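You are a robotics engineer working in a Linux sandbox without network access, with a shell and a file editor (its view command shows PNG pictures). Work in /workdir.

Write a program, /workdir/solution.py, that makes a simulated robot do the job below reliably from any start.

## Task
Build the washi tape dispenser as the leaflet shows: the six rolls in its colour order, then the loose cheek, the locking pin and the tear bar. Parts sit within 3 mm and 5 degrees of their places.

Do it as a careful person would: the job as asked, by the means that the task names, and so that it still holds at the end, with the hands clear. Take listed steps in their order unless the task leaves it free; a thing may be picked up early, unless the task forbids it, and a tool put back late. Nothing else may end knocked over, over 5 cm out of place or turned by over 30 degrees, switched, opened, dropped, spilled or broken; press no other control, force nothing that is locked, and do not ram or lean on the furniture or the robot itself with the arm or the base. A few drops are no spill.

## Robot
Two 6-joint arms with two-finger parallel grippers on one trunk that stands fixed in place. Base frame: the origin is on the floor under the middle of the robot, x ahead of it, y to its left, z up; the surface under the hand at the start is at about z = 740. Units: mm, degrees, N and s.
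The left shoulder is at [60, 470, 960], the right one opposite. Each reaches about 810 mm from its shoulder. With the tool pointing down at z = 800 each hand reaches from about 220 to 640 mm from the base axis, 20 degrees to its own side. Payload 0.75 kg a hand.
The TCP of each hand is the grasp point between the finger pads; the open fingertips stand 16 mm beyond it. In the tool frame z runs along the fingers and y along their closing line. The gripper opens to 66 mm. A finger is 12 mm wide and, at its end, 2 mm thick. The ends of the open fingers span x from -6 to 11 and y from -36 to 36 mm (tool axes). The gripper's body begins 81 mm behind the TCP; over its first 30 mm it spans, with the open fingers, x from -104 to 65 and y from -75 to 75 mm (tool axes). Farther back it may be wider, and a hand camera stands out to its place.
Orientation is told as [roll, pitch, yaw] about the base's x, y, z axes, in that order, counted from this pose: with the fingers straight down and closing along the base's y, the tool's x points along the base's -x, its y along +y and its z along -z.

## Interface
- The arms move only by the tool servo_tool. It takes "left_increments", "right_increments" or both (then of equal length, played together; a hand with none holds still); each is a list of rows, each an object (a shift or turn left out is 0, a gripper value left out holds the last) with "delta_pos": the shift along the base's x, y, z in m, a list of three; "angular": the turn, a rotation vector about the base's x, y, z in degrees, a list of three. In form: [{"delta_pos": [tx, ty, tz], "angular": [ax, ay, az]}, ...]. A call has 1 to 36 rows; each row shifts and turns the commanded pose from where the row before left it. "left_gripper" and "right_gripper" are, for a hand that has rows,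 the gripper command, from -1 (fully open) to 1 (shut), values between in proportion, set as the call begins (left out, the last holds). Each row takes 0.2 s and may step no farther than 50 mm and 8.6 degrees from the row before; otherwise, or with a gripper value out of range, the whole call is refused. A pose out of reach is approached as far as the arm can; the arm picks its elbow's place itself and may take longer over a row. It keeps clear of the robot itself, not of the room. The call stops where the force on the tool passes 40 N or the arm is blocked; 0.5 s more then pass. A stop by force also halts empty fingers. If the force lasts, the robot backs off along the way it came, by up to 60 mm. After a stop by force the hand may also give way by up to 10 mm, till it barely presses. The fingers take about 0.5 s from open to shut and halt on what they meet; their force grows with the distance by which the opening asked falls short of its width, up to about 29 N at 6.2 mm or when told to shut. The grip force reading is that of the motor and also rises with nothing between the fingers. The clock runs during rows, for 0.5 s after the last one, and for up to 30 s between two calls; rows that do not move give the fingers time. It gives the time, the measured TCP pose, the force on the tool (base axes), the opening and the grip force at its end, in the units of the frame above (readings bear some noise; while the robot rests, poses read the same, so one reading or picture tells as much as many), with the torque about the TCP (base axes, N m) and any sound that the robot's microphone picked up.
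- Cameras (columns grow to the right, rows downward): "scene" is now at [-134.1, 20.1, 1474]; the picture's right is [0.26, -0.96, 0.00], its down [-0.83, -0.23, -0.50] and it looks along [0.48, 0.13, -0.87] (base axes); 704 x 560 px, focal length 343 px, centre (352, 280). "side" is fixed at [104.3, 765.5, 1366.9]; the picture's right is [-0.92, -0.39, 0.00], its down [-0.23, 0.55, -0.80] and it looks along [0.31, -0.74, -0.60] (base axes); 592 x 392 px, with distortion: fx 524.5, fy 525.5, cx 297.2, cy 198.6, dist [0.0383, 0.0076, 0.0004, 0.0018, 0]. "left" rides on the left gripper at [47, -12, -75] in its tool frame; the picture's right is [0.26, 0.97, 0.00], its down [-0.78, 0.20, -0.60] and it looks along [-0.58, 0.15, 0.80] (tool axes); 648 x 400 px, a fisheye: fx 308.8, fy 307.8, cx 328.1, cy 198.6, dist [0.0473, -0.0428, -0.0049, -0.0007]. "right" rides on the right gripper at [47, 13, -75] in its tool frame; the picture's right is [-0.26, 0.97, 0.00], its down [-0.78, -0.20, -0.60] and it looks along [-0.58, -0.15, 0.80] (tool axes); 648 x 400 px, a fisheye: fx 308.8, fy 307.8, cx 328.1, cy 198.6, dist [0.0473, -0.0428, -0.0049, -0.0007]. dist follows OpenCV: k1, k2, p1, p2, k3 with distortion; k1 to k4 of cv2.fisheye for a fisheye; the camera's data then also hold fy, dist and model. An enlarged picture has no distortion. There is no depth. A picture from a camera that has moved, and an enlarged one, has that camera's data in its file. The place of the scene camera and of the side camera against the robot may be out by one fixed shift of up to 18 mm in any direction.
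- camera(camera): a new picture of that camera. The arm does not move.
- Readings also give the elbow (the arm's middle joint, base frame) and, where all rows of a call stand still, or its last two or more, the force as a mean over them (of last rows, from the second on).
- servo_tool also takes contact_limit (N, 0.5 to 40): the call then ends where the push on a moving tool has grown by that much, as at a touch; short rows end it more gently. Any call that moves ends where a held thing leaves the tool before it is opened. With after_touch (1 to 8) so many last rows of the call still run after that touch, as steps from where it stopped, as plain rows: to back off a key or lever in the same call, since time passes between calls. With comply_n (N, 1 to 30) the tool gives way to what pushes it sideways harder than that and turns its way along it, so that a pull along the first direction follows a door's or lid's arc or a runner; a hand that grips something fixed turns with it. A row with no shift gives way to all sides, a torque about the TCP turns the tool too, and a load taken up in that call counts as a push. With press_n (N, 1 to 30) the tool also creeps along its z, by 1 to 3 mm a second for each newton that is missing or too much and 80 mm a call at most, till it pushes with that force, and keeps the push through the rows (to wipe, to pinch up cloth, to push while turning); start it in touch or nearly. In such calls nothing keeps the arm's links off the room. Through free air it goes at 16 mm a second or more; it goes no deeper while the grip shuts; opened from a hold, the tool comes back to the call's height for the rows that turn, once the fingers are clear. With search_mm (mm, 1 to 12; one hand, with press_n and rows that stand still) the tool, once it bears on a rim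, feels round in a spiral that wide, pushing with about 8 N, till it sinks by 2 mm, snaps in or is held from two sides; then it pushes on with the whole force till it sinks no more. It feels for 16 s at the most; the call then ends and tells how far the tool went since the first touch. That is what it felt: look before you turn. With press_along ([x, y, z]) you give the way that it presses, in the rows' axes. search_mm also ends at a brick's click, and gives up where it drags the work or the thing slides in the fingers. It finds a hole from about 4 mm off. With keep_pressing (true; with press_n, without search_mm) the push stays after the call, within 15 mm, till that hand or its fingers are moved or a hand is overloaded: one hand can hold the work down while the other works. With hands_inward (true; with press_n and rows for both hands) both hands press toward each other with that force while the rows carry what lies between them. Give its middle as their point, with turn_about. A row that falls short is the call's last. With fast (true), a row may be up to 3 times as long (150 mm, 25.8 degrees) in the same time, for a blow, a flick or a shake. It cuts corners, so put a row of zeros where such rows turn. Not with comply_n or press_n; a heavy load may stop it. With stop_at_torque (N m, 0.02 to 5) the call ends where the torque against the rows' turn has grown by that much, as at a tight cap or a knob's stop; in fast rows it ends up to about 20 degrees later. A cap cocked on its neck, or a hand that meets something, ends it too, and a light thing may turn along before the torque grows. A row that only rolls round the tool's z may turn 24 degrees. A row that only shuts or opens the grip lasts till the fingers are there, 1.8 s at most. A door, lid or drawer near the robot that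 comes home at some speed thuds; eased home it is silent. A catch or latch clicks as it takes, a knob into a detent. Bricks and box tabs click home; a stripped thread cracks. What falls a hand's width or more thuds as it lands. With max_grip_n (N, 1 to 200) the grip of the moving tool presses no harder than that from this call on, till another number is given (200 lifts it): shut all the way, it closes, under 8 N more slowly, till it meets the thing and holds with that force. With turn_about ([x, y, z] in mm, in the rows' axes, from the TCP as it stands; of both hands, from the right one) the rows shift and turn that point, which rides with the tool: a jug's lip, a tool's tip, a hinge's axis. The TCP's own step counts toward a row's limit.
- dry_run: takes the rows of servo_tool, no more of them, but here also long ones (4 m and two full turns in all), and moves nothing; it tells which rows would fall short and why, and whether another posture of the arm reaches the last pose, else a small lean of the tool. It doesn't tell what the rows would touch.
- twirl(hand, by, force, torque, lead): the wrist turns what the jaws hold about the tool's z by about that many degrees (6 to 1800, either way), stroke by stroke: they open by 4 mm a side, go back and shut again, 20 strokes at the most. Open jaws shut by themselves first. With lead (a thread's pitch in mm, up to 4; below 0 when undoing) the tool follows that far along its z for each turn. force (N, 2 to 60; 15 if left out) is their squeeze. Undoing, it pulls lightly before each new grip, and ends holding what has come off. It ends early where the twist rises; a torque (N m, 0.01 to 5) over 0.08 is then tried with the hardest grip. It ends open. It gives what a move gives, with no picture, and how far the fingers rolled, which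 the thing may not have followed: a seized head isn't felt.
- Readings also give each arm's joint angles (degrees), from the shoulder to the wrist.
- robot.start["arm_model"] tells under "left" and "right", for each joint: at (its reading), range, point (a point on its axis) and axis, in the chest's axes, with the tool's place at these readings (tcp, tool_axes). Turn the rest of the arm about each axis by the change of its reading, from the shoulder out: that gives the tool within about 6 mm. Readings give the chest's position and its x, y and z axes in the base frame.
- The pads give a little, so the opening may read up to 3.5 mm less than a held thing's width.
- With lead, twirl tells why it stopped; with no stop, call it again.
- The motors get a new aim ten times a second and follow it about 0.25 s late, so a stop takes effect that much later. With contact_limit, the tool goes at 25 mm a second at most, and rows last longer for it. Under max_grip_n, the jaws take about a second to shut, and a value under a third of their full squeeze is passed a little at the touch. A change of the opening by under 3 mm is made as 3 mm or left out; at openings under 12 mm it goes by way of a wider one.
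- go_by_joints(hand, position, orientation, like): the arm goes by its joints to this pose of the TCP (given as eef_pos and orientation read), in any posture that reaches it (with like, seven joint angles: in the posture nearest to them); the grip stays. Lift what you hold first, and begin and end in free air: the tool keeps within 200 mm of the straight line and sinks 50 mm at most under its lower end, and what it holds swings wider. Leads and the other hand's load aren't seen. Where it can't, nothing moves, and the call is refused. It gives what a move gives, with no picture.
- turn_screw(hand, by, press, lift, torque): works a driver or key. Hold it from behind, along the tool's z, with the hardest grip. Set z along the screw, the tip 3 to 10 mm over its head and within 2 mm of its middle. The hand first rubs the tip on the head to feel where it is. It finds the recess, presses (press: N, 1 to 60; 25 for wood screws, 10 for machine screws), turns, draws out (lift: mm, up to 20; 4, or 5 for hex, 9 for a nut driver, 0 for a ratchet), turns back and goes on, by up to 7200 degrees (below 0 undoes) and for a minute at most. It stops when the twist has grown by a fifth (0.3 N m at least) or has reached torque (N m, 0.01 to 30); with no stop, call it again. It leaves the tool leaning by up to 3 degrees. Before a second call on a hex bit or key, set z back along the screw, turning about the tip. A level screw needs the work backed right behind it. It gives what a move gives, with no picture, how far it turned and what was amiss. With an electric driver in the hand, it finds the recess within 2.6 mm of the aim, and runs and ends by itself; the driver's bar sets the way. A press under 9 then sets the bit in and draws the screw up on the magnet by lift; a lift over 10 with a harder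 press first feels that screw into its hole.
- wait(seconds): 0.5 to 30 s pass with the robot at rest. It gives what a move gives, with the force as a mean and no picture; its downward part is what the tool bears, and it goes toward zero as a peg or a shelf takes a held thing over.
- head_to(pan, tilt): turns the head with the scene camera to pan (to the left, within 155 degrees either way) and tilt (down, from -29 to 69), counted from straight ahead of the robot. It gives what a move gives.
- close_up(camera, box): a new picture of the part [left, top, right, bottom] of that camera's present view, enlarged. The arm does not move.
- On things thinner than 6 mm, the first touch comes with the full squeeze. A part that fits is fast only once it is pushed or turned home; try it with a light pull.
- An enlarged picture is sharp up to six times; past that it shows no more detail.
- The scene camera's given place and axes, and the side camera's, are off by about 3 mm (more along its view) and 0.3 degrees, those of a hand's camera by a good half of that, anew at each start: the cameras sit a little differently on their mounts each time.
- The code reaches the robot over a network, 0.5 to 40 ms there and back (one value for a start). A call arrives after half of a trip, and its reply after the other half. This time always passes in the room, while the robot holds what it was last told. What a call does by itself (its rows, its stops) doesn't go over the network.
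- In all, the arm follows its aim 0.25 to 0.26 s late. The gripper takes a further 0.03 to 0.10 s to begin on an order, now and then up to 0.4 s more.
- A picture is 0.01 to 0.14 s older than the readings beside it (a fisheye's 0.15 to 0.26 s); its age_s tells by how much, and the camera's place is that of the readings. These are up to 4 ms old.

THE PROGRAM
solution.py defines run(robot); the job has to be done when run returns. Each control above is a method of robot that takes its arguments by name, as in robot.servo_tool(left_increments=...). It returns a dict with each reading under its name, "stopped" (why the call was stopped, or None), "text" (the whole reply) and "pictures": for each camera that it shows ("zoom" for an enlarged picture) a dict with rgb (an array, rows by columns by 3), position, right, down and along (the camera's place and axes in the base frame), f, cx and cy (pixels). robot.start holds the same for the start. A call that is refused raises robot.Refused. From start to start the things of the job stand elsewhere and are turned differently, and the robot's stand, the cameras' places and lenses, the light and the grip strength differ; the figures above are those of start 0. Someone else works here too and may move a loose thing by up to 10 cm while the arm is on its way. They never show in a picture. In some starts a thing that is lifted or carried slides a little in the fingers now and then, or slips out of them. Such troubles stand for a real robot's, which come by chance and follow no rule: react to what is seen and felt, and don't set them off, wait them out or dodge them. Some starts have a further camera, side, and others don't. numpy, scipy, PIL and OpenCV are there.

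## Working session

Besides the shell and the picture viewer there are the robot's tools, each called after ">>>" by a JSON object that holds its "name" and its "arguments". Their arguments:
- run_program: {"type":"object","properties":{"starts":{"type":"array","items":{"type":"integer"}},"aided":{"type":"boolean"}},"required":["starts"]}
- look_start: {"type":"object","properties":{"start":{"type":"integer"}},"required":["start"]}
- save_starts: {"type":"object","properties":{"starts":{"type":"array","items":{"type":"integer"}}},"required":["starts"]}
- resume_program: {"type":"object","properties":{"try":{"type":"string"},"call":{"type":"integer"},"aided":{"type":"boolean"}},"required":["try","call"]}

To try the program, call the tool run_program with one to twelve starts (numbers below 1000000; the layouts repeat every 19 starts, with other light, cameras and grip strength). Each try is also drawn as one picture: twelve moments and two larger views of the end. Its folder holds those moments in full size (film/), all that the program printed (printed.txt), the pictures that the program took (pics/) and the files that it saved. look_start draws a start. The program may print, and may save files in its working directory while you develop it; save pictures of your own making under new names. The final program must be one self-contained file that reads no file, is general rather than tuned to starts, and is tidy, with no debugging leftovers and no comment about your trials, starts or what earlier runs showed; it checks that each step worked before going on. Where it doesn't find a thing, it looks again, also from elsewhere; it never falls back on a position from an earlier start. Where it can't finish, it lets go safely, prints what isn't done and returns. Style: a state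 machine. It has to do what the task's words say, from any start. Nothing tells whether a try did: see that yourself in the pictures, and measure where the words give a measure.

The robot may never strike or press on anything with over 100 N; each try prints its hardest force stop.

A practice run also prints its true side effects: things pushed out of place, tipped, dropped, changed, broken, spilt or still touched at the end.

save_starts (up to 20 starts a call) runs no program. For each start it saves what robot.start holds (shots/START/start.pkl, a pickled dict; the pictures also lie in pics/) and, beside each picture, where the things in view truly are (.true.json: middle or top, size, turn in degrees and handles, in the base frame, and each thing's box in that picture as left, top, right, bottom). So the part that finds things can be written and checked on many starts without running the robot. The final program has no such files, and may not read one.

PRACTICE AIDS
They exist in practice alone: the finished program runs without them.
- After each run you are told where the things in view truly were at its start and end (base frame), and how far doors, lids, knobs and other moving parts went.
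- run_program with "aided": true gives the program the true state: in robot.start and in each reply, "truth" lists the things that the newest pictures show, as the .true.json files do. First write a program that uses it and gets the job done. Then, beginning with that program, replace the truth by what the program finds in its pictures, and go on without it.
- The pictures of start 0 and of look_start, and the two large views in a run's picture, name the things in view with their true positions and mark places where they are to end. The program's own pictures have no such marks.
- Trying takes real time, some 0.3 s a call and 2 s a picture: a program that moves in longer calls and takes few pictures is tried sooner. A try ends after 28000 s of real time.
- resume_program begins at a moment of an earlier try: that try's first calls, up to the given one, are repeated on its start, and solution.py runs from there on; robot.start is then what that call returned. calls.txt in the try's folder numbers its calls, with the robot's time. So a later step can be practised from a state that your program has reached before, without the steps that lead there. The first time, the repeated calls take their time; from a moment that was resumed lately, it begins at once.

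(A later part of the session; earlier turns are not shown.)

```bash
cd /workdir; cat src/60_plan.py
```

```text
# ---------------------------------------------------------------- grasps and ways

@dataclass
class Stage:
    """A pose that a carried part passes, how far it may be off across and along its way, and the steps to it.

    always: even a part that is nearly home goes by way of it.
    """
    where: np.ndarray
    across: float = 3.0
    along: float = 3.0
    stride: float = 6.0
    always: bool = False


@dataclass(eq=False)
class Hold:
    """A way to hold a part: the tool's pose in the part's frame, and the openings on the table, in the grip and at the stand."""
    cost: float
    grasp: np.ndarray
    openings: tuple
    arm: Arm = None

    def opening_for(self, part):
        return self.openings[0 if part.parent is None else 2]


@dataclass
class Handling:
    """How a sort of part is taken and set.

    flips and spins: turns that leave it alike; a flip swaps its ends. lift: what frees it from its
    seat. keys: the points that must line up as it goes in. axes: those that must be true in the end.
    play: how far it can lie off in its seat on the stand. halt: how it is set down on the table,
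    if it can be taken up again from there.
    """
    holds: list
    flips: list
    spins: list
    lift: float
    keys: list
    axes: list
    play: list = None
    halt: np.ndarray = None


def holds_at(point, axis, leans, yaws, depth, openings, cost=0.0):
    """Holds that lean about the closing line, with the fingertips so far beyond the point."""
    return [Hold(cost + extra, pose(point) @ turn(**{axis: lean}) @ turn(z=yaw) @ DOWN @ shift(-1.5, 0, depth - 15.5), openings)
            for lean in leans for yaw, extra in yaws]


ROLL = Handling(holds_at((3, 0, 0), 'y', range(-40, 41, 10), ((180, 0), (0, 0.4)), 10, (62, 43, 54))
                + holds_at((5.5, 0, 0), 'y', range(-40, 41, 10), ((180, 0), (0, 0.4)), 10, (62, 43, 54), 0.5)
                + holds_at((3, 0, 0), 'y', (50, 58), ((180, 0), (0, 0)), 5, (62, 43, 54), 1),
                [shift(), turn(z=180)], [turn(x=a) for a in range(0, 360, 8)], 12, [(-7.5, 0, 0), (7.5, 0, 0)], [0],
                [2, 0.1, 0.1, 0, 0.7, 0.7], shift(z=22.2))
CHEEK = Handling(holds_at((0, -39, -3), 'x', range(-56, 57, 8), ((-90, 0), (90, 1.5)), 11, (50, 15.5, 28))
                 + holds_at((0, 19, 14), 'x', range(-56, 57, 8), ((90, 0.5), (-90, 1.5)), 11, (50, 15.5, 28))
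                 + holds_at((0, -15, 20), 'x', range(24, 57, 8), ((-90, 1), (90, 2)), 9, (50, 15.5, 28))
                 + holds_at((3, 1.5, 11), 'y', (45, 55), ((180, 0), (0, 0)), 5, (66, 56.5, 66), 3)
                 + holds_at((-3, 1.5, 11), 'y', (-45, -55), ((180, 0), (0, 0)), 5, (66, 56.5, 66), 3),
                 [shift()], [shift()], 8, [(-8, 9, 9), (-8, -9, -9), (8, 0, 0), (0, -30, -44)], [0, 2],
                 [2, 0.2, 0.1, 0.2, 0.3, 0.7], shift(z=44))
# Holds in which the hand's camera doesn't see the pin's tip or an end of the bar cost more.
PIN = Handling([hold for leans, depth, cost in (((-14, -22), 5, 0), ((0, -30), 5, 0.6), ((14, 28, 42, -42), 5, 2),
                                                ((48, 56, -48, -56), 3.5, 2))
                for hold in holds_at((0, 0, 84), 'y', leans, ((0, 0),), depth, (44, 14, 30), cost)],
               [shift()], [turn(z=a) for a in range(0, 360, 10)], 30, [(0, 0, 0), (0, 0, 40)], [],
               [1, 1, 0.1, 1, 1, 0], shift(z=3) @ turn(y=86.2) @ shift(z=-46))
BAR = Handling([hold for x, cost in ((-24, 0), (0, 2.5), (20, 3)) for hold in
                holds_at((x, 0, 26), 'y', range(-40, 41, 10), ((0, 0),), 8, (40, 3.6, 14), cost)],
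               [shift(), turn(z=180)], [shift()], 14, [(-60, 0, 6), (60, 0, 6), (0, 0, 26)], [0],
               [2, 0.3, 0.1, 0.5, 0.1, 0.2])
STAND = Handling([replace(hold, grasp=AXLE @ turn(x=a) @ hold.grasp) for a in range(-30, 31, 15) for hold in
                  holds_at((-3, 0, 0), 'y', range(-30, 41, 10), ((180, 0), (0, 0.2)), 10, (56, 26.7, 56))],
                 [shift()], [shift()], 0, [], [])


def roll_route(x):
    """Over the tenon and along the axle, to this place on it."""
    stages = [Stage(AXLE @ shift(88, 0, 46)), Stage(AXLE @ shift(84), 2.0, stride=12), Stage(AXLE @ shift(47), 1.5, stride=8)]
    if x < 15:
        stages.append(Stage(AXLE @ shift(x + 10, 0, -0.4), 1.8, stride=8))
    return stages + [Stage(AXLE @ shift(x, 0, -0.8), 1.8, 1.1)]


# Rolls that follow push the earlier ones inward rather than outward, so the last ones are set a little short.
ROLL_LEADS = (-0.3, -0.3, 0, 0.3, 0.8, 1.0)
CHEEK_ROUTE = [Stage(AXLE @ shift(100, 0, 30)), Stage(AXLE @ shift(83, 0, 0.7), 1.2), Stage(AXLE @ shift(68, 0, 0.3), 1.8),
               Stage(AXLE @ shift(50, 0, 0.3), 1.8), Stage(AXLE @ shift(42, 0, 0.3), 2.2, 1.8)]
PIN_ROUTE = [Stage(PIN_PLACE @ shift(26, 0, 80)), Stage(PIN_PLACE @ shift(1.5, 0, 64), 1.6),
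             Stage(PIN_PLACE @ shift(0.3, 0, 57), 1.1, 1.5), Stage(PIN_PLACE @ shift(z=44), 2.0),
             Stage(PIN_PLACE @ shift(z=22), 2.8, 4.0), Stage(PIN_PLACE @ shift(z=2), 3.5, 6.0)]
BAR_ROUTE = [Stage(BAR_PLACE @ shift(0, -8, 50)), Stage(BAR_PLACE @ shift(z=24), 1.6, stride=9),
             Stage(BAR_PLACE @ shift(z=16), 1.2, 1.5), Stage(BAR_PLACE @ shift(z=8), 1.5, 2.0, always=True),
             Stage(BAR_PLACE @ shift(z=1), 2.2, 5.0)]


def route_down(where):
    """Straight down till the part rests."""
    return [Stage(shift(z=30) @ where, 9, 9), Stage(shift(z=-1) @ where, 9, 9)]


def route_from(where, route):
    """What is left of a route for a part that is some way in already."""
    to_go = lambda start: gap(start, route[-1].where)[0]
    left = [stage for stage in route[1:-1] if stage.always or to_go(stage.where) < to_go(where) - 4]
    return [Stage(pose(where[:3, 3]))] + left + route[-1:]


class Part(Thing):
    """A thing that the hands take, with its place on the stand and the route there."""

    def __init__(self, name, kind, handling, place=None, route=None):
        super().__init__(name, kind)
        self.handling, self.place, self.route = handling, place, route


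@dataclass
class Plan:
    """How a part is held, the turn of its frame that goes with it, and its route in the anchor's frame."""
    cost: float
    hold: Hold = None
    relabel: np.ndarray = None
    route: list = None
    anchor: Node = None


class Planner:
    """Chooses grasps and ways that the arms reach and that touch nothing."""

    LOOK = (70, 30)
    EASE = np.array([10, 8, 33, 15, 12, 20])

    def __init__(self, arms, known, on_table):
        self.arms, self.known, self.on_table = arms, known, on_table
        self.table = Node('table', shift())

    def obstacles(self, part):
        return [thing for thing in self.known() if thing is not part]

    def cheapest(self, arm, tools, openings, things, extra=0.0):
        """Of several sequences of tool poses, the one with the least lean, strain and crowding."""
        joints = arm.solve(tools)
        spare, lean = arm.spare(joints), np.degrees(np.arccos(np.clip(-tools[..., 2, 2], -1, 1)))
        costs = ((lean / 30) ** 2 + 4 * (np.maximum(1 - spare / self.EASE, 0) ** 2).sum(-1)).max(1) + extra
        costs[(spare.min((1, 2)) < 0) | (lean.max(1) > 62) | (np.ptp(joints, axis=1).max(1) > 90)] = np.inf
        best = 14.0, None
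        for k in np.argsort(costs):
            total = costs[k]
            if total >= best[0]:
                break
            for position, opening in zip(joints[k], openings):
                room = arm.room(position, opening, things)
                total = max(total, np.inf if room < 0 else costs[k] + 2 * max(1 - room / 4, 0) ** 2)
                if total >= best[0]:
                    break
            else:
                best = total, k
        return best

    def taking(self, part, where, holds):
        """For each hold that works on the part lying there: its cost, and the turn of the part's frame for it."""
        handling, things, out = part.handling, self.obstacles(part), {}
        turns = np.array([flip @ spin for flip in handling.flips for spin in handling.spins])
        backs = np.array([shift(z=-back) for back in (0, *self.LOOK)])
        for hold in holds:
            cost, k = self.cheapest(hold.arm, (where @ turns @ hold.grasp)[:, None] @ backs, [hold.opening_for(part)] * 3, things)
            if k is not None:
                out[hold] = cost, turns[k]
        return out

    def putting(self, part, route, anchor, holds):
        """For each hold that works along the route: its cost, and the route with the part turned to suit."""
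        handling, things, out = part.handling, self.obstacles(part), {}
        turns = np.array(handling.spins if len(handling.spins) > 1 else handling.flips)
        stages = anchor.pose @ np.array([stage.where for stage in route[::-1]])
        for hold in holds:
            _, shut, loose = hold.openings
            tools = stages @ (turns @ hold.grasp)[:, None]
            seen = hold.arm.in_view(tools, apply(anchor.pose, anchor.cloud[::7])).min(1) if anchor is not self.table else 1
            tools = np.concatenate([tools[:, :1], tools[:, :1] @ shift(z=-45), tools], axis=1)
            blind = 4 * np.maximum(1 - seen / 0.25, 0) ** 2
            cost, k = self.cheapest(hold.arm, tools, [loose] * 2 + [shut] * len(route), things, blind)
            if k is not None:
                out[hold] = cost, [replace(stage, where=stage.where @ turns[k]) for stage in route]
        return out

    @staticmethod
    def joined(takes, puts, anchor):
        plans = [Plan(hold.cost + takes[hold][0] + puts[hold][0], hold, takes[hold][1], puts[hold][1], anchor)
                 for hold in takes if hold in puts]
        return min(plans, key=lambda plan: plan.cost, default=Plan(np.inf))

    def holds(self, part):
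        return [replace(hold, arm=arm) for arm in self.arms for hold in part.handling.holds]

    def transfer(self, part, where, route, anchor):
        """The best plan to take the part from there along the route."""
        takes = self.taking(part, where, self.holds(part))
        return self.joined(takes, self.putting(part, route, anchor, takes), anchor)

    def free_spots(self, part, rounds=1):
        """Bare places on the table to set a part down; in each round two that both arms reach, and one near each arm."""
        spots = np.array([(x, y, TABLE + 15) for x in range(260, 601, 20) for y in range(-360, 361, 20)], float)
        room = np.min([thing.distance(spots) for thing in self.obstacles(part)], axis=0) - part.radius
        ring = np.insert(circle(part.radius + 35, 8), 2, -15, axis=1)
        bare = (room > 12) & self.on_table(spots[:, None] + ring).all(1)
        spots, crowding = spots[bare], 2 * np.maximum(50 - room[bare], 0)
        far = np.array([np.linalg.norm(spots[:, :2] - arm.shoulder[:2], axis=1) for arm in self.arms])
        out = []
        for score in (far.max(0), far.max(0), *(np.abs(far - 450) + 0.3 * far[::-1])) * rounds:
            taken = [np.linalg.norm(spots - spot, axis=1) < 35 for spot in out]
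            if len(spots):
                out.append(spots[np.argmin(score + crowding + 1000 * np.any(taken, axis=0))])
        return [shift(x, y, TABLE) for x, y, _ in out]

    def plan(self, part, stand, held=None):
        """The best next move for a part: to its place, or to a halt where a better hold can be taken."""
        if part.parent is stand:
            return self.transfer(part, part.pose, route_from(part.local, part.route), stand)
        holds = self.holds(part)
        takes = {held: (0.0, shift())} if held else self.taking(part, part.pose, holds)
        best = self.joined(takes, self.putting(part, part.route, stand, takes), stand)
        if part.handling is ROLL and best.cost > 3:
            x = min(part.place[0, 3] + 28, 29)
            first = self.joined(takes, self.putting(part, roll_route(x), stand, takes), stand)
            there = AXLE @ shift(x, 0, -1.7)
            cost = 2 + first.cost + self.transfer(part, stand.pose @ there, route_from(there, part.route), stand).cost
            best = replace(first, cost=cost) if cost < best.cost else best
        if part.handling.halt is not None and best.cost > 8:
            puts = self.putting(part, part.route, stand, holds)
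            for rounds, count in ((1, 12), (4, 40)):
                firsts, seconds = (sorted(found, key=lambda hold: hold.cost + found[hold][0])[:count] for found in (takes, puts))
                for spot, yaw in itertools.product(self.free_spots(part, rounds), range(0, int(part.kind.period), 30)):
                    there = spot @ turn(z=yaw) @ part.handling.halt
                    cost = 7 + self.joined(self.taking(part, there, seconds), puts, stand).cost
                    if cost < best.cost:
                        first = self.joined(takes, self.putting(part, route_down(there), self.table, firsts), self.table)
                        best = replace(first, cost=cost + first.cost) if cost + first.cost < best.cost else best
                if best.cost < 13:
                    break
        return best

    def setting_down(self, part, held):
        """The best plan to set a held part on the table as it hangs."""
        hanging = pose(-part.pose[:3, :3] @ part.middle, part.pose[:3, :3])
        hanging[2, 3] -= apply(hanging, part.mesh.points)[:, 2].min()
        takes = {held: (0.0, shift())}
        routes = [route_down(spot @ turn(z=yaw) @ hanging) for spot in self.free_spots(part) for yaw in range(0, 360, 45)]
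        return min((self.joined(takes, self.putting(part, route, self.table, takes), self.table) for route in routes),
                   key=lambda plan: plan.cost, default=Plan(np.inf))

    def handy_spot(self, stand):
        """Where to draw the stand, unturned, so that both arms reach the end of its axle with ease."""
        things = self.obstacles(stand)
        outline = np.vstack([stand.cloud[::3], apply(AXLE @ shift(88), box_points((0, 0, -5), (10, 40, 36), 0, 15))])
        rim = box_points((0, 0, 0), (102, 64, 0), 0, 15)

        def room(where):
            return min(thing.distance(apply(where, outline)).min() for thing in things)

        def crowding(where):
            return np.interp(room(where), (0, 22, 45), (70, 12, 0))

        def spans(where):
            return [np.linalg.norm(apply(where, point)[:2] - arm.shoulder[:2])
                    for arm in self.arms for point in ((88, 7, 0), (30, -32, 0))]

        def reach(where):
            return max(spans(where)) + 0.2 * np.mean(spans(where)) + 0.12 * gap(stand.pose, where)[0]

        if max(spans(stand.pose)) < 615:
            return None
        start = min(room(stand.pose) - 2, 14)
        best = reach(stand.pose) + crowding(stand.pose) - 25, None
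        spots = [pose((x, y, TABLE), stand.pose[:3, :3]) for x in range(300, 541, 15) for y in range(-120, 121, 15)]
        for where in sorted(spots, key=reach):
            if reach(where) > best[0]:
                break
            way = [changed(stand.pose, change(stand.pose, where) * share) for share in np.linspace(0.1, 1, 10)]
            cost = reach(where) + crowding(where)
            if cost < best[0] and self.on_table(apply(where, rim)).all() and all(room(step) > start for step in way):
                best = cost, where
        return best[1]

    def path(self, arm, goal):
        """Joint readings that lead to a tool pose, as low as is safely clear of everything."""
        ends, things = np.array([arm.tool.pose, goal]), self.obstacles(arm.held)
        inward = np.array([unit((arm.shoulder - end[:3, 3]) * (1, 1, 0)) for end in ends])

        def room(joints):
            least = arm.room(joints, arm.opening, things)
            if arm.held:
                least = min(least, clearance(apply(arm.tool_at(joints) @ arm.grip.local @ arm.held.local, arm.held.cloud), 0.0, things))
            return least

        first, last = arm.joints, arm.solve(goal)
        if arm.spare(last).min() < -2:
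            raise Trouble(f'the {arm.name} arm cannot reach there')
        rooms = np.array([room(first), room(last)])
        away = lambda joints: np.linalg.norm(ends[:, :3, 3] - arm.tool_at(joints)[:3, 3], axis=1)
        detours = sorted(itertools.product(range(0, 331, 30), (0, 50, 130)), key=lambda pair: pair[0] + 2 * pair[1])
        for margin, (rise, pull) in itertools.product((20, 11, 4), detours):
            vias = ends.copy()
            vias[:, 2, 3] = np.maximum(ends[:, 2, 3], ends[:, 2, 3].min() + rise)
            vias[:, :3, 3] += pull * inward
            corners = np.vstack([first, arm.solve(vias), last])
            if arm.spare(corners[1:3]).min() < -2:
                continue
            path = [first]
            for a, b in zip(corners, corners[1:]):
                count = int(np.ceil(np.linalg.norm((b - a) / (2.2, 2.2, 3, 5, 4, 6)) - 0.01))
                path += [a + (b - a) * k / count for k in range(1, count + 1)]
            if all(room(joints) > min(margin, *(rooms - 1.5 + margin / 80 * away(joints))) for joints in path):
                return path[1:] or [last]
        raise Trouble(f'the {arm.name} arm has no free way')
```

```bash
cd /workdir; cat src/70_job.py
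```

```text
# ---------------------------------------------------------------- the hand cameras

def refit(views, things, wanted, free, node, steps, limit, always=False):
    """Fits the wanted things; if the pictures don't bear out the first, also from other starts of one frame."""
    start = {frame: frame.local for frame in free}

    def fitted(local, reaches):
        for frame in free:
            frame.local = start[frame]
        node.local = local
        fit = Fit(views, things, wanted, free, reaches, start)
        return sum(fit.support(thing)[1] for thing in wanted), fit, {frame: frame.local for frame in free}

    tried = [fitted(node.local, (14, 9, 5, 3))]
    if always or tried[0][1].support(wanted[0])[0] < 0.75:
        for frame in free:
            frame.local = start[frame]
        view, starts = views[0], []
        for step in steps:
            node.local = changed(start[node], np.array(step, float))
            pixels, gain = view.best_shift(things, wanted, limit)
            camera = view.camera.pose
            move = camera[:3, :2] @ pixels * apply(inv(camera), wanted[0].centre)[2] / view.f
            node.put(pose(-move if view.camera.rides_on(node) else move) @ node.pose, node.parent)
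            starts.append((gain, node.local))
        tried += [fitted(local, (24, 14, 9, 5, 3)) for _, local in sorted(starts, key=lambda item: -item[0])[:3]]
    _, fit, found = max(tried, key=lambda item: item[0])
    for frame in free:
        frame.local = found[frame]
    return fit


class HandEye:
    """Tells by a hand's camera where the hand is against the things, and how a part lies in it.

    Brass that is seen end on only mirrors what is round it, so a brass part is measured at the stand
    alone, where the head's camera sees it from the side as well.
    """

    FIRM, LOOSE = (0.4, 1, 0.4, 0.05, 0.8, 0.5), (3, 1, 3, 0.3, 6, 1)
    SLIDES = [(x, 0, z, 0, a, 0) for x in (-5, 0, 5) for z in (-5, 0, 7) for a in (-26, -15, -7, 0, 7, 15, 26)]

    def __init__(self, head):
        self.head = head

    def look(self, arm, target=None, anew=False):
        brass = arm.held and arm.held.kind.material == BRASS
        if brass and not target:
            return
        views, things = [arm.picture()], self.head.known() + arm.fingers
        seats = {thing: thing.local for thing in self.head.known() if thing.parent and thing not in (target, arm.held)}
        if brass:
            self.head.forget()
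            views.append(self.head.view_of((arm.held.centre + target.centre) / 2, 115))
        if target:
            self.against(arm, views, things, target)
        if arm.held:
            self.in_hand(arm, views[::-1], things, anew)
        for thing, seat in seats.items():
            thing.local = seat

    def in_hand(self, arm, views, things, anew):
        """The part is taken to lie about as it was last measured, unless a slip explains the pictures clearly better."""
        part, grip = arm.held, arm.grip

        def firm():
            return *Fit(views, things, [part], {grip: self.FIRM}, origins={grip: arm.settled}).support(part, 3.0), grip.local

        best = firm()
        if best[0] < 0.92:
            slipped = *refit(views, things, [part], {grip: self.LOOSE}, grip, self.SLIDES, 12).support(part, 3.0), grip.local
            best = max(best, firm(), key=lambda found: found[1])
            if slipped[1] > (1.02 * best[1] + 15 if anew else 1.06 * best[1] + 30):
                best, anew = slipped, True
        share, _, grip.local = best
        if share < 0.4:
            raise Trouble(f'the {part.name} is not seen in the {arm.name} hand')
        if anew:
            arm.settled = grip.local

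    def against(self, arm, views, things, target):
        doubt = arm.doubt()
        near = [target] + [thing for thing in self.head.known() if thing not in (target, arm.held)
                           and thing.kind.material != GREY and np.linalg.norm(thing.centre - target.centre) < 150]
        free = {arm.tool: 1.5 * doubt, **{thing: thing.slack(0.5 if thing.kind.material == TEAL else 1.5) for thing in near}}
        before = {frame: frame.local for frame in free}
        rolls = [np.r_[0, 0, 0, arm.tool.pose[:3, 2] * a] for a in ((0, -4, 4, -8, 8) if doubt[3:].max() > 1.5 else (0,))]
        limit = 25 + 5 * doubt[:3].max() + 12 * doubt[3:].max()
        fit = refit(views, things, near, free, arm.tool, rolls, limit, doubt[:3].max() > 2.5)
        step, (agreed, total) = change(before[arm.tool], arm.tool.local), fit.outline(target)
        surprise = lambda mm, degrees: np.linalg.norm(step / (doubt + np.repeat([mm, degrees], 3)))
        found = agreed > total / 2 - 40 and sum(fit.outline(thing)[0] for thing in near) > 150 and surprise(3.0, 1.2) < 5
        if not found or surprise(1.0, 0.3) > 4:
            arm.mistrust()
        if not found:
            for frame in free:
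                frame.local = before[frame]
            raise Trouble(f'the {target.name} is not where it was')
        arm.seen_at(arm.tool.local, fit.doubt[arm.tool])


# ---------------------------------------------------------------- the job

TROUBLES = 6

class Job:
    """The state machine: each state does one step, checks it and returns the next state."""

    HEAD_POSES = ((0, 52), (22, 48), (-22, 48), (0, 62))
    TRIES = 8

    def __init__(self, robot):
        self.robot = robot
        self.arms = [Arm(robot, 'left'), Arm(robot, 'right')]
        self.stand = Part('stand', stand_kind(), STAND)
        self.rolls = {colour: Part(colour + ' roll', roll_kind(colour), ROLL) for colour in COLOURS}
        self.rest = [Part('cheek', cheek_kind(), CHEEK, CHEEK_PLACE, CHEEK_ROUTE),
                     Part('pin', pin_kind(), PIN, PIN_PLACE, PIN_ROUTE),
                     Part('tear bar', bar_kind(), BAR, BAR_PLACE, BAR_ROUTE)]
        self.holders = [Thing('block', block_kind()), Thing('rest', rest_kind()), Thing('rest', rest_kind())]
        sheet, deck = Thing('leaflet', leaflet_kind()), Thing('deck', deck_kind())
        deck.put(shift(30, 0, 820))
        self.head = Head(robot, [self.stand, *self.rolls.values(), *self.rest, *self.holders, sheet, deck])
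        self.leaflet, self.eye = Leaflet(self.head, sheet), HandEye(self.head)
        self.planner = Planner(self.arms, self.head.known, self.head.free_table)
        self.order, self.part, self.plan, self.arm = [], None, None, None
        self.done, self.tries, self.troubles = set(), Counter(), 0
        self.trail, self.nudging, self.failures = [], False, 0

    def run(self):
        state = self.survey
        while state:
            try:
                state = state()
            except (Trouble, self.robot.Refused) as trouble:
                print(f'{state.__name__}: {trouble}')
                self.troubles += 1
                state = self.recover if self.troubles < TROUBLES + 3 else self.finish

    # states

    def survey(self):
        """Parks the arms, reads the leaflet and finds everything."""
        self.park()
        for pan, tilt in self.HEAD_POSES:
            self.head.aim(pan, tilt)
            if not self.leaflet.thing.located:
                self.leaflet.find()
            for group in self.groups():
                self.find_loose(group)
                self.head.level()
            colours = self.leaflet.read() if self.leaflet.thing.located else None
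            if colours and self.stand.located:
                break
        else:
            print('The stand or the leaflet is not to be found.')
            return self.finish
        for colour, place, lead in zip(colours, ROLL_PLACES, ROLL_LEADS):
            self.rolls[colour].place, self.rolls[colour].route = place, roll_route(place[0, 3] + lead)
        self.order = [self.rolls[colour] for colour in colours] + self.rest
        return self.choose

    def choose(self):
        """Checks the table and the stand, and picks the first part that isn't in its place."""
        self.inspect()
        self.done = {part for part in self.order if self.seated(part, 4.0 if part in self.done or self.tries[part] > 3 else 2.3)}
        self.part = next((part for part in self.order if part not in self.done), None)
        if self.part is None or self.tries[self.part] >= self.TRIES or self.troubles >= TROUBLES:
            return self.finish
        self.tries[self.part] += 1
        if not self.part.located:
            return self.search
        return self.prepare if self.mounted() or self.tries[self.stand] >= 3 else self.draw_near

    def search(self):
        """Looks for a missing part again, with the head turned elsewhere."""
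        for pan, tilt in self.HEAD_POSES[1:] + self.HEAD_POSES[:1]:
            self.head.aim(pan, tilt)
            if not self.part.located:
                self.head.find(self.part)
        if not self.part.located:
            raise Trouble(f'the {self.part.name} is not to be found')
        return self.prepare

    def draw_near(self):
        """If the empty stand is hard to reach, draws it by its axle to where both arms work on it with ease."""
        stand, spot = self.stand, self.planner.handy_spot(self.stand)
        if spot is None:
            return self.prepare
        hold = self.planner.transfer(stand, stand.pose, [Stage(stand.pose), Stage(spot)], self.planner.table).hold
        if hold is None:
            return self.prepare
        self.tries.update({stand: 1, self.part: -1})
        self.arm = arm = hold.arm
        self.grasp(stand, hold)
        grasp = inv(stand.pose) @ arm.tool.pose
        arm.drag(spot @ grasp)
        stand.put(shift(*(arm.tool.pose @ inv(grasp))[:2, 3], TABLE) @ turn(z=yaw_of(spot)))
        self.let_go(hold.openings[2])
        self.park()
        return self.choose

    def prepare(self):
        self.plan = self.planner.plan(self.part, self.stand)
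        if self.plan.hold is None:
            raise Trouble(f'no arm can take the {self.part.name}')
        self.arm, self.nudging = self.plan.hold.arm, self.part.parent is self.stand
        self.part.local = self.part.local @ self.plan.relabel
        return self.pick

    def pick(self):
        arm, part = self.arm, self.part
        self.grasp(part, self.plan.hold)
        seat = arm.tool.pose
        if not self.nudging and not arm.feel(shift(z=part.handling.lift) @ seat, 6, 2.2):
            arm.feel(seat, 6, 2.2)
            raise Trouble(f'the {part.name} does not come free')
        arm.take(part, self.plan.hold.grasp, seat)
        self.failures = 0
        self.check_grip()
        return self.insert if self.nudging else self.carry

    def carry(self):
        arm, plan = self.arm, self.plan
        arm.travel(self.planner.path(arm, self.tool_for(plan.route[0])))
        self.check_grip()
        self.eye.look(arm, self.stand if plan.anchor is self.stand else None, anew=True)
        return self.insert

    def insert(self):
        """Leads the part from stage to stage; where it is held up, it goes one stage back."""
        route, k, setbacks = self.plan.route, 1, 0
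        while k < len(route):
            self.trail = route[:k]
            if self.bring(route[k]):
                if k == 1 and not self.nudging:
                    self.arm.free_lead = self.arm.lead
                k += 1
            else:
                k, setbacks = max(k - 1, 0), setbacks + 1
                if setbacks > 4:
                    raise Trouble(f'the {self.part.name} does not go in')
        return self.release

    def release(self):
        self.part.put(self.part.pose, self.stand if self.plan.anchor is self.stand else None)
        self.let_go(self.plan.hold.openings[2])
        self.park()
        return self.choose

    def recover(self):
        """After a step that failed: backs the hand out, with the part if it still has it, and parks."""
        arm = self.arm
        if arm and arm.held and self.gripped():
            trail, self.trail, arm.lead = self.trail, [], arm.free_lead
            if self.nudging or not all(arm.feel(self.tool_for(stage), stage.stride, 2.2) for stage in trail[::-1]):
                return self.release
        elif arm:
            self.let_go(max(arm.opening + 10, 40))
        self.park()
        return self.resume if arm and arm.held else self.choose if self.order else self.survey

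    def resume(self):
        """Plans anew for the part in the hand; after several tries it is set down, to be taken afresh."""
        arm, part = self.arm, self.part
        self.check_grip()
        self.tries[part] += 1
        self.failures += 1
        held = lambda: replace(self.plan.hold, grasp=inv(part.pose) @ arm.tool.pose)
        keep = self.failures < 3 or part.kind.material == BRASS
        if keep and self.tries[part] < self.TRIES and self.troubles < TROUBLES:
            self.inspect()
            self.eye.look(arm, anew=True)
            plan = self.planner.plan(part, self.stand, held())
            if plan.hold:
                self.plan = plan
                return self.carry
        plan = self.planner.setting_down(part, held())
        if plan.hold is None:
            raise Trouble(f'there is no room to set the {part.name} down')
        self.plan = plan
        arm.travel(self.planner.path(arm, self.tool_for(plan.route[0])))
        arm.feel(self.tool_for(plan.route[1]), 5)
        return self.release

    def finish(self):
        for arm in self.arms:
            if arm.held:
                arm.rest(66, 4)
        missing = [part.name for part in self.order if not self.seated(part, 3.0)] if self.order else ['all parts']
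        print('Not in place: ' + ', '.join(missing) if missing else 'The dispenser is built.')

    # steps that the states share

    def park(self):
        for arm in self.arms:
            if gap(arm.tool.pose, arm.home)[0] > 40:
                arm.travel(self.planner.path(arm, arm.home))

    def mounted(self):
        return [part for part in self.order if part.parent is self.stand]

    def groups(self):
        """The things in the order in which they are best found."""
        (cheek, pin, bar), (block, *rests) = self.rest, self.holders
        return [*self.rolls.values(), cheek], [self.stand, block], [pin, bar, *rests]

    def find_loose(self, things):
        for thing in things:
            if thing.parent is None:
                self.head.find(thing)

    def inspect(self):
        """Measures the stand and the parts on it, then all else.

        A new part is taken to bear on its seat, unless a pose astray explains the picture clearly
        better. If it isn't seen on the stand at all, it counts as loose.
        """
        stand, mounted = self.stand, self.mounted()
        self.head.forget()
        if not self.head.find(stand):
            raise Trouble('the stand is not to be found')
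        views, reaches = [self.head.view_of(stand.centre, 115)], (10, 6, 4, 3)
        left_at = {part: part.local for part in mounted if part not in self.done}
        for part in mounted:
            part.local = shift(part.local[0, 3] - part.place[0, 3]) @ part.place
        free = {part: np.multiply(part.handling.play, 1 if part in left_at else 0.25) for part in mounted}
        fit = Fit(views, self.head.known(), [stand] + mounted, {stand: stand.slack(), **free}, reaches)
        for part, (share, length) in [(part, fit.support(part, 2.4)) for part in left_at]:
            seat, part.local = part.local, left_at[part]
            astray = Fit(views, self.head.known(), [part], {part: part.slack(4)}, reaches).support(part, 2.4)
            if astray[1] > 1.12 * length + 15:
                share = astray[0]
            else:
                part.local = seat
            if share < 0.4:
                part.put(None)
        self.find_loose(thing for group in self.groups() for thing in group if thing is not stand)

    def seated(self, part, within):
        if part.parent is not self.stand:
            return False
        tilt = max((90 - abs(90 - angle(part.local[:3, k], part.place[:3, k])) for k in part.handling.axes), default=0)
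        return np.linalg.norm(apply(part.local, part.middle) - apply(part.place, part.middle)) < within and tilt < 2 * within

    def grasp(self, part, hold):
        """Comes up to the part, looking twice, and shuts the fingers on it."""
        arm, width = hold.arm, hold.openings[1]
        far, near = (hold.grasp @ shift(z=-back) for back in self.planner.LOOK)
        arm.travel(self.planner.path(arm, part.pose @ far), opening=hold.opening_for(part))
        self.eye.look(arm, part)
        arm.go(part.pose @ near, 2.5)
        self.eye.look(arm, part)
        if not arm.feel(part.pose @ hold.grasp, 6):
            raise Trouble(f'the fingers are held up at the {part.name}')
        arm.rest(0, 5)
        if abs(arm.opening - width) > 1.5 + 0.08 * width:
            raise Trouble(f'the fingers have not got the {part.name}')

    def gripped(self):
        """Whether the part is still held. If it slipped out at the stand, it may have stayed there."""
        arm, part = self.arm, self.part
        if arm.opening > 0.5 * self.plan.hold.openings[1]:
            return True
        if self.plan.anchor is self.stand and (self.nudging or len(self.trail) > 1):
            part.put(part.pose, self.stand)
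        else:
            part.put(None)
        arm.held = None
        return False

    def check_grip(self):
        if not self.gripped():
            raise Trouble(f'the {self.part.name} has left the fingers')

    def tool_for(self, stage):
        return self.plan.anchor.pose @ stage.where @ inv(self.part.pose) @ self.arm.tool.pose

    def bring(self, stage):
        """Moves the held part to a stage and looks, till it is there; tells whether it got there."""
        arm, part, anchor = self.arm, self.part, self.plan.anchor
        before, last = (anchor.pose @ s.where for s in self.plan.route[-2:])
        way = unit(last[:3, 3] - before[:3, 3])
        for slack in (1.0, 1.0, 1.3, 1.7):
            free = arm.feel(self.tool_for(stage), stage.stride, 0.6 * min(stage.across, stage.along, 3) + 0.2)
            self.check_grip()
            self.eye.look(arm, anchor if anchor is self.stand else None)
            miss = apply(part.pose, part.handling.keys) - apply(anchor.pose @ stage.where, part.handling.keys)
            along, across = (miss @ way).mean(), np.linalg.norm(np.cross(miss, way), axis=1).max()
            if abs(along) < slack * stage.along and across < slack * stage.across:
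                return True
            if not free and along < -stage.along and slack > 1:
                break
        return False

    def let_go(self, opening):
        """Opens the fingers and draws them back along themselves."""
        arm, start = self.arm, self.arm.tool.pose
        arm.held, arm.lead, self.arm, self.trail = None, arm.free_lead, None, []
        arm.rest(opening, 4)
        if gap(start, arm.home)[0] > 40:
            arm.feel(start @ shift(z=-21), 7, 2.2)
            arm.go(start @ shift(z=-45), 5)


def run(robot):
    Job(robot).run()
```

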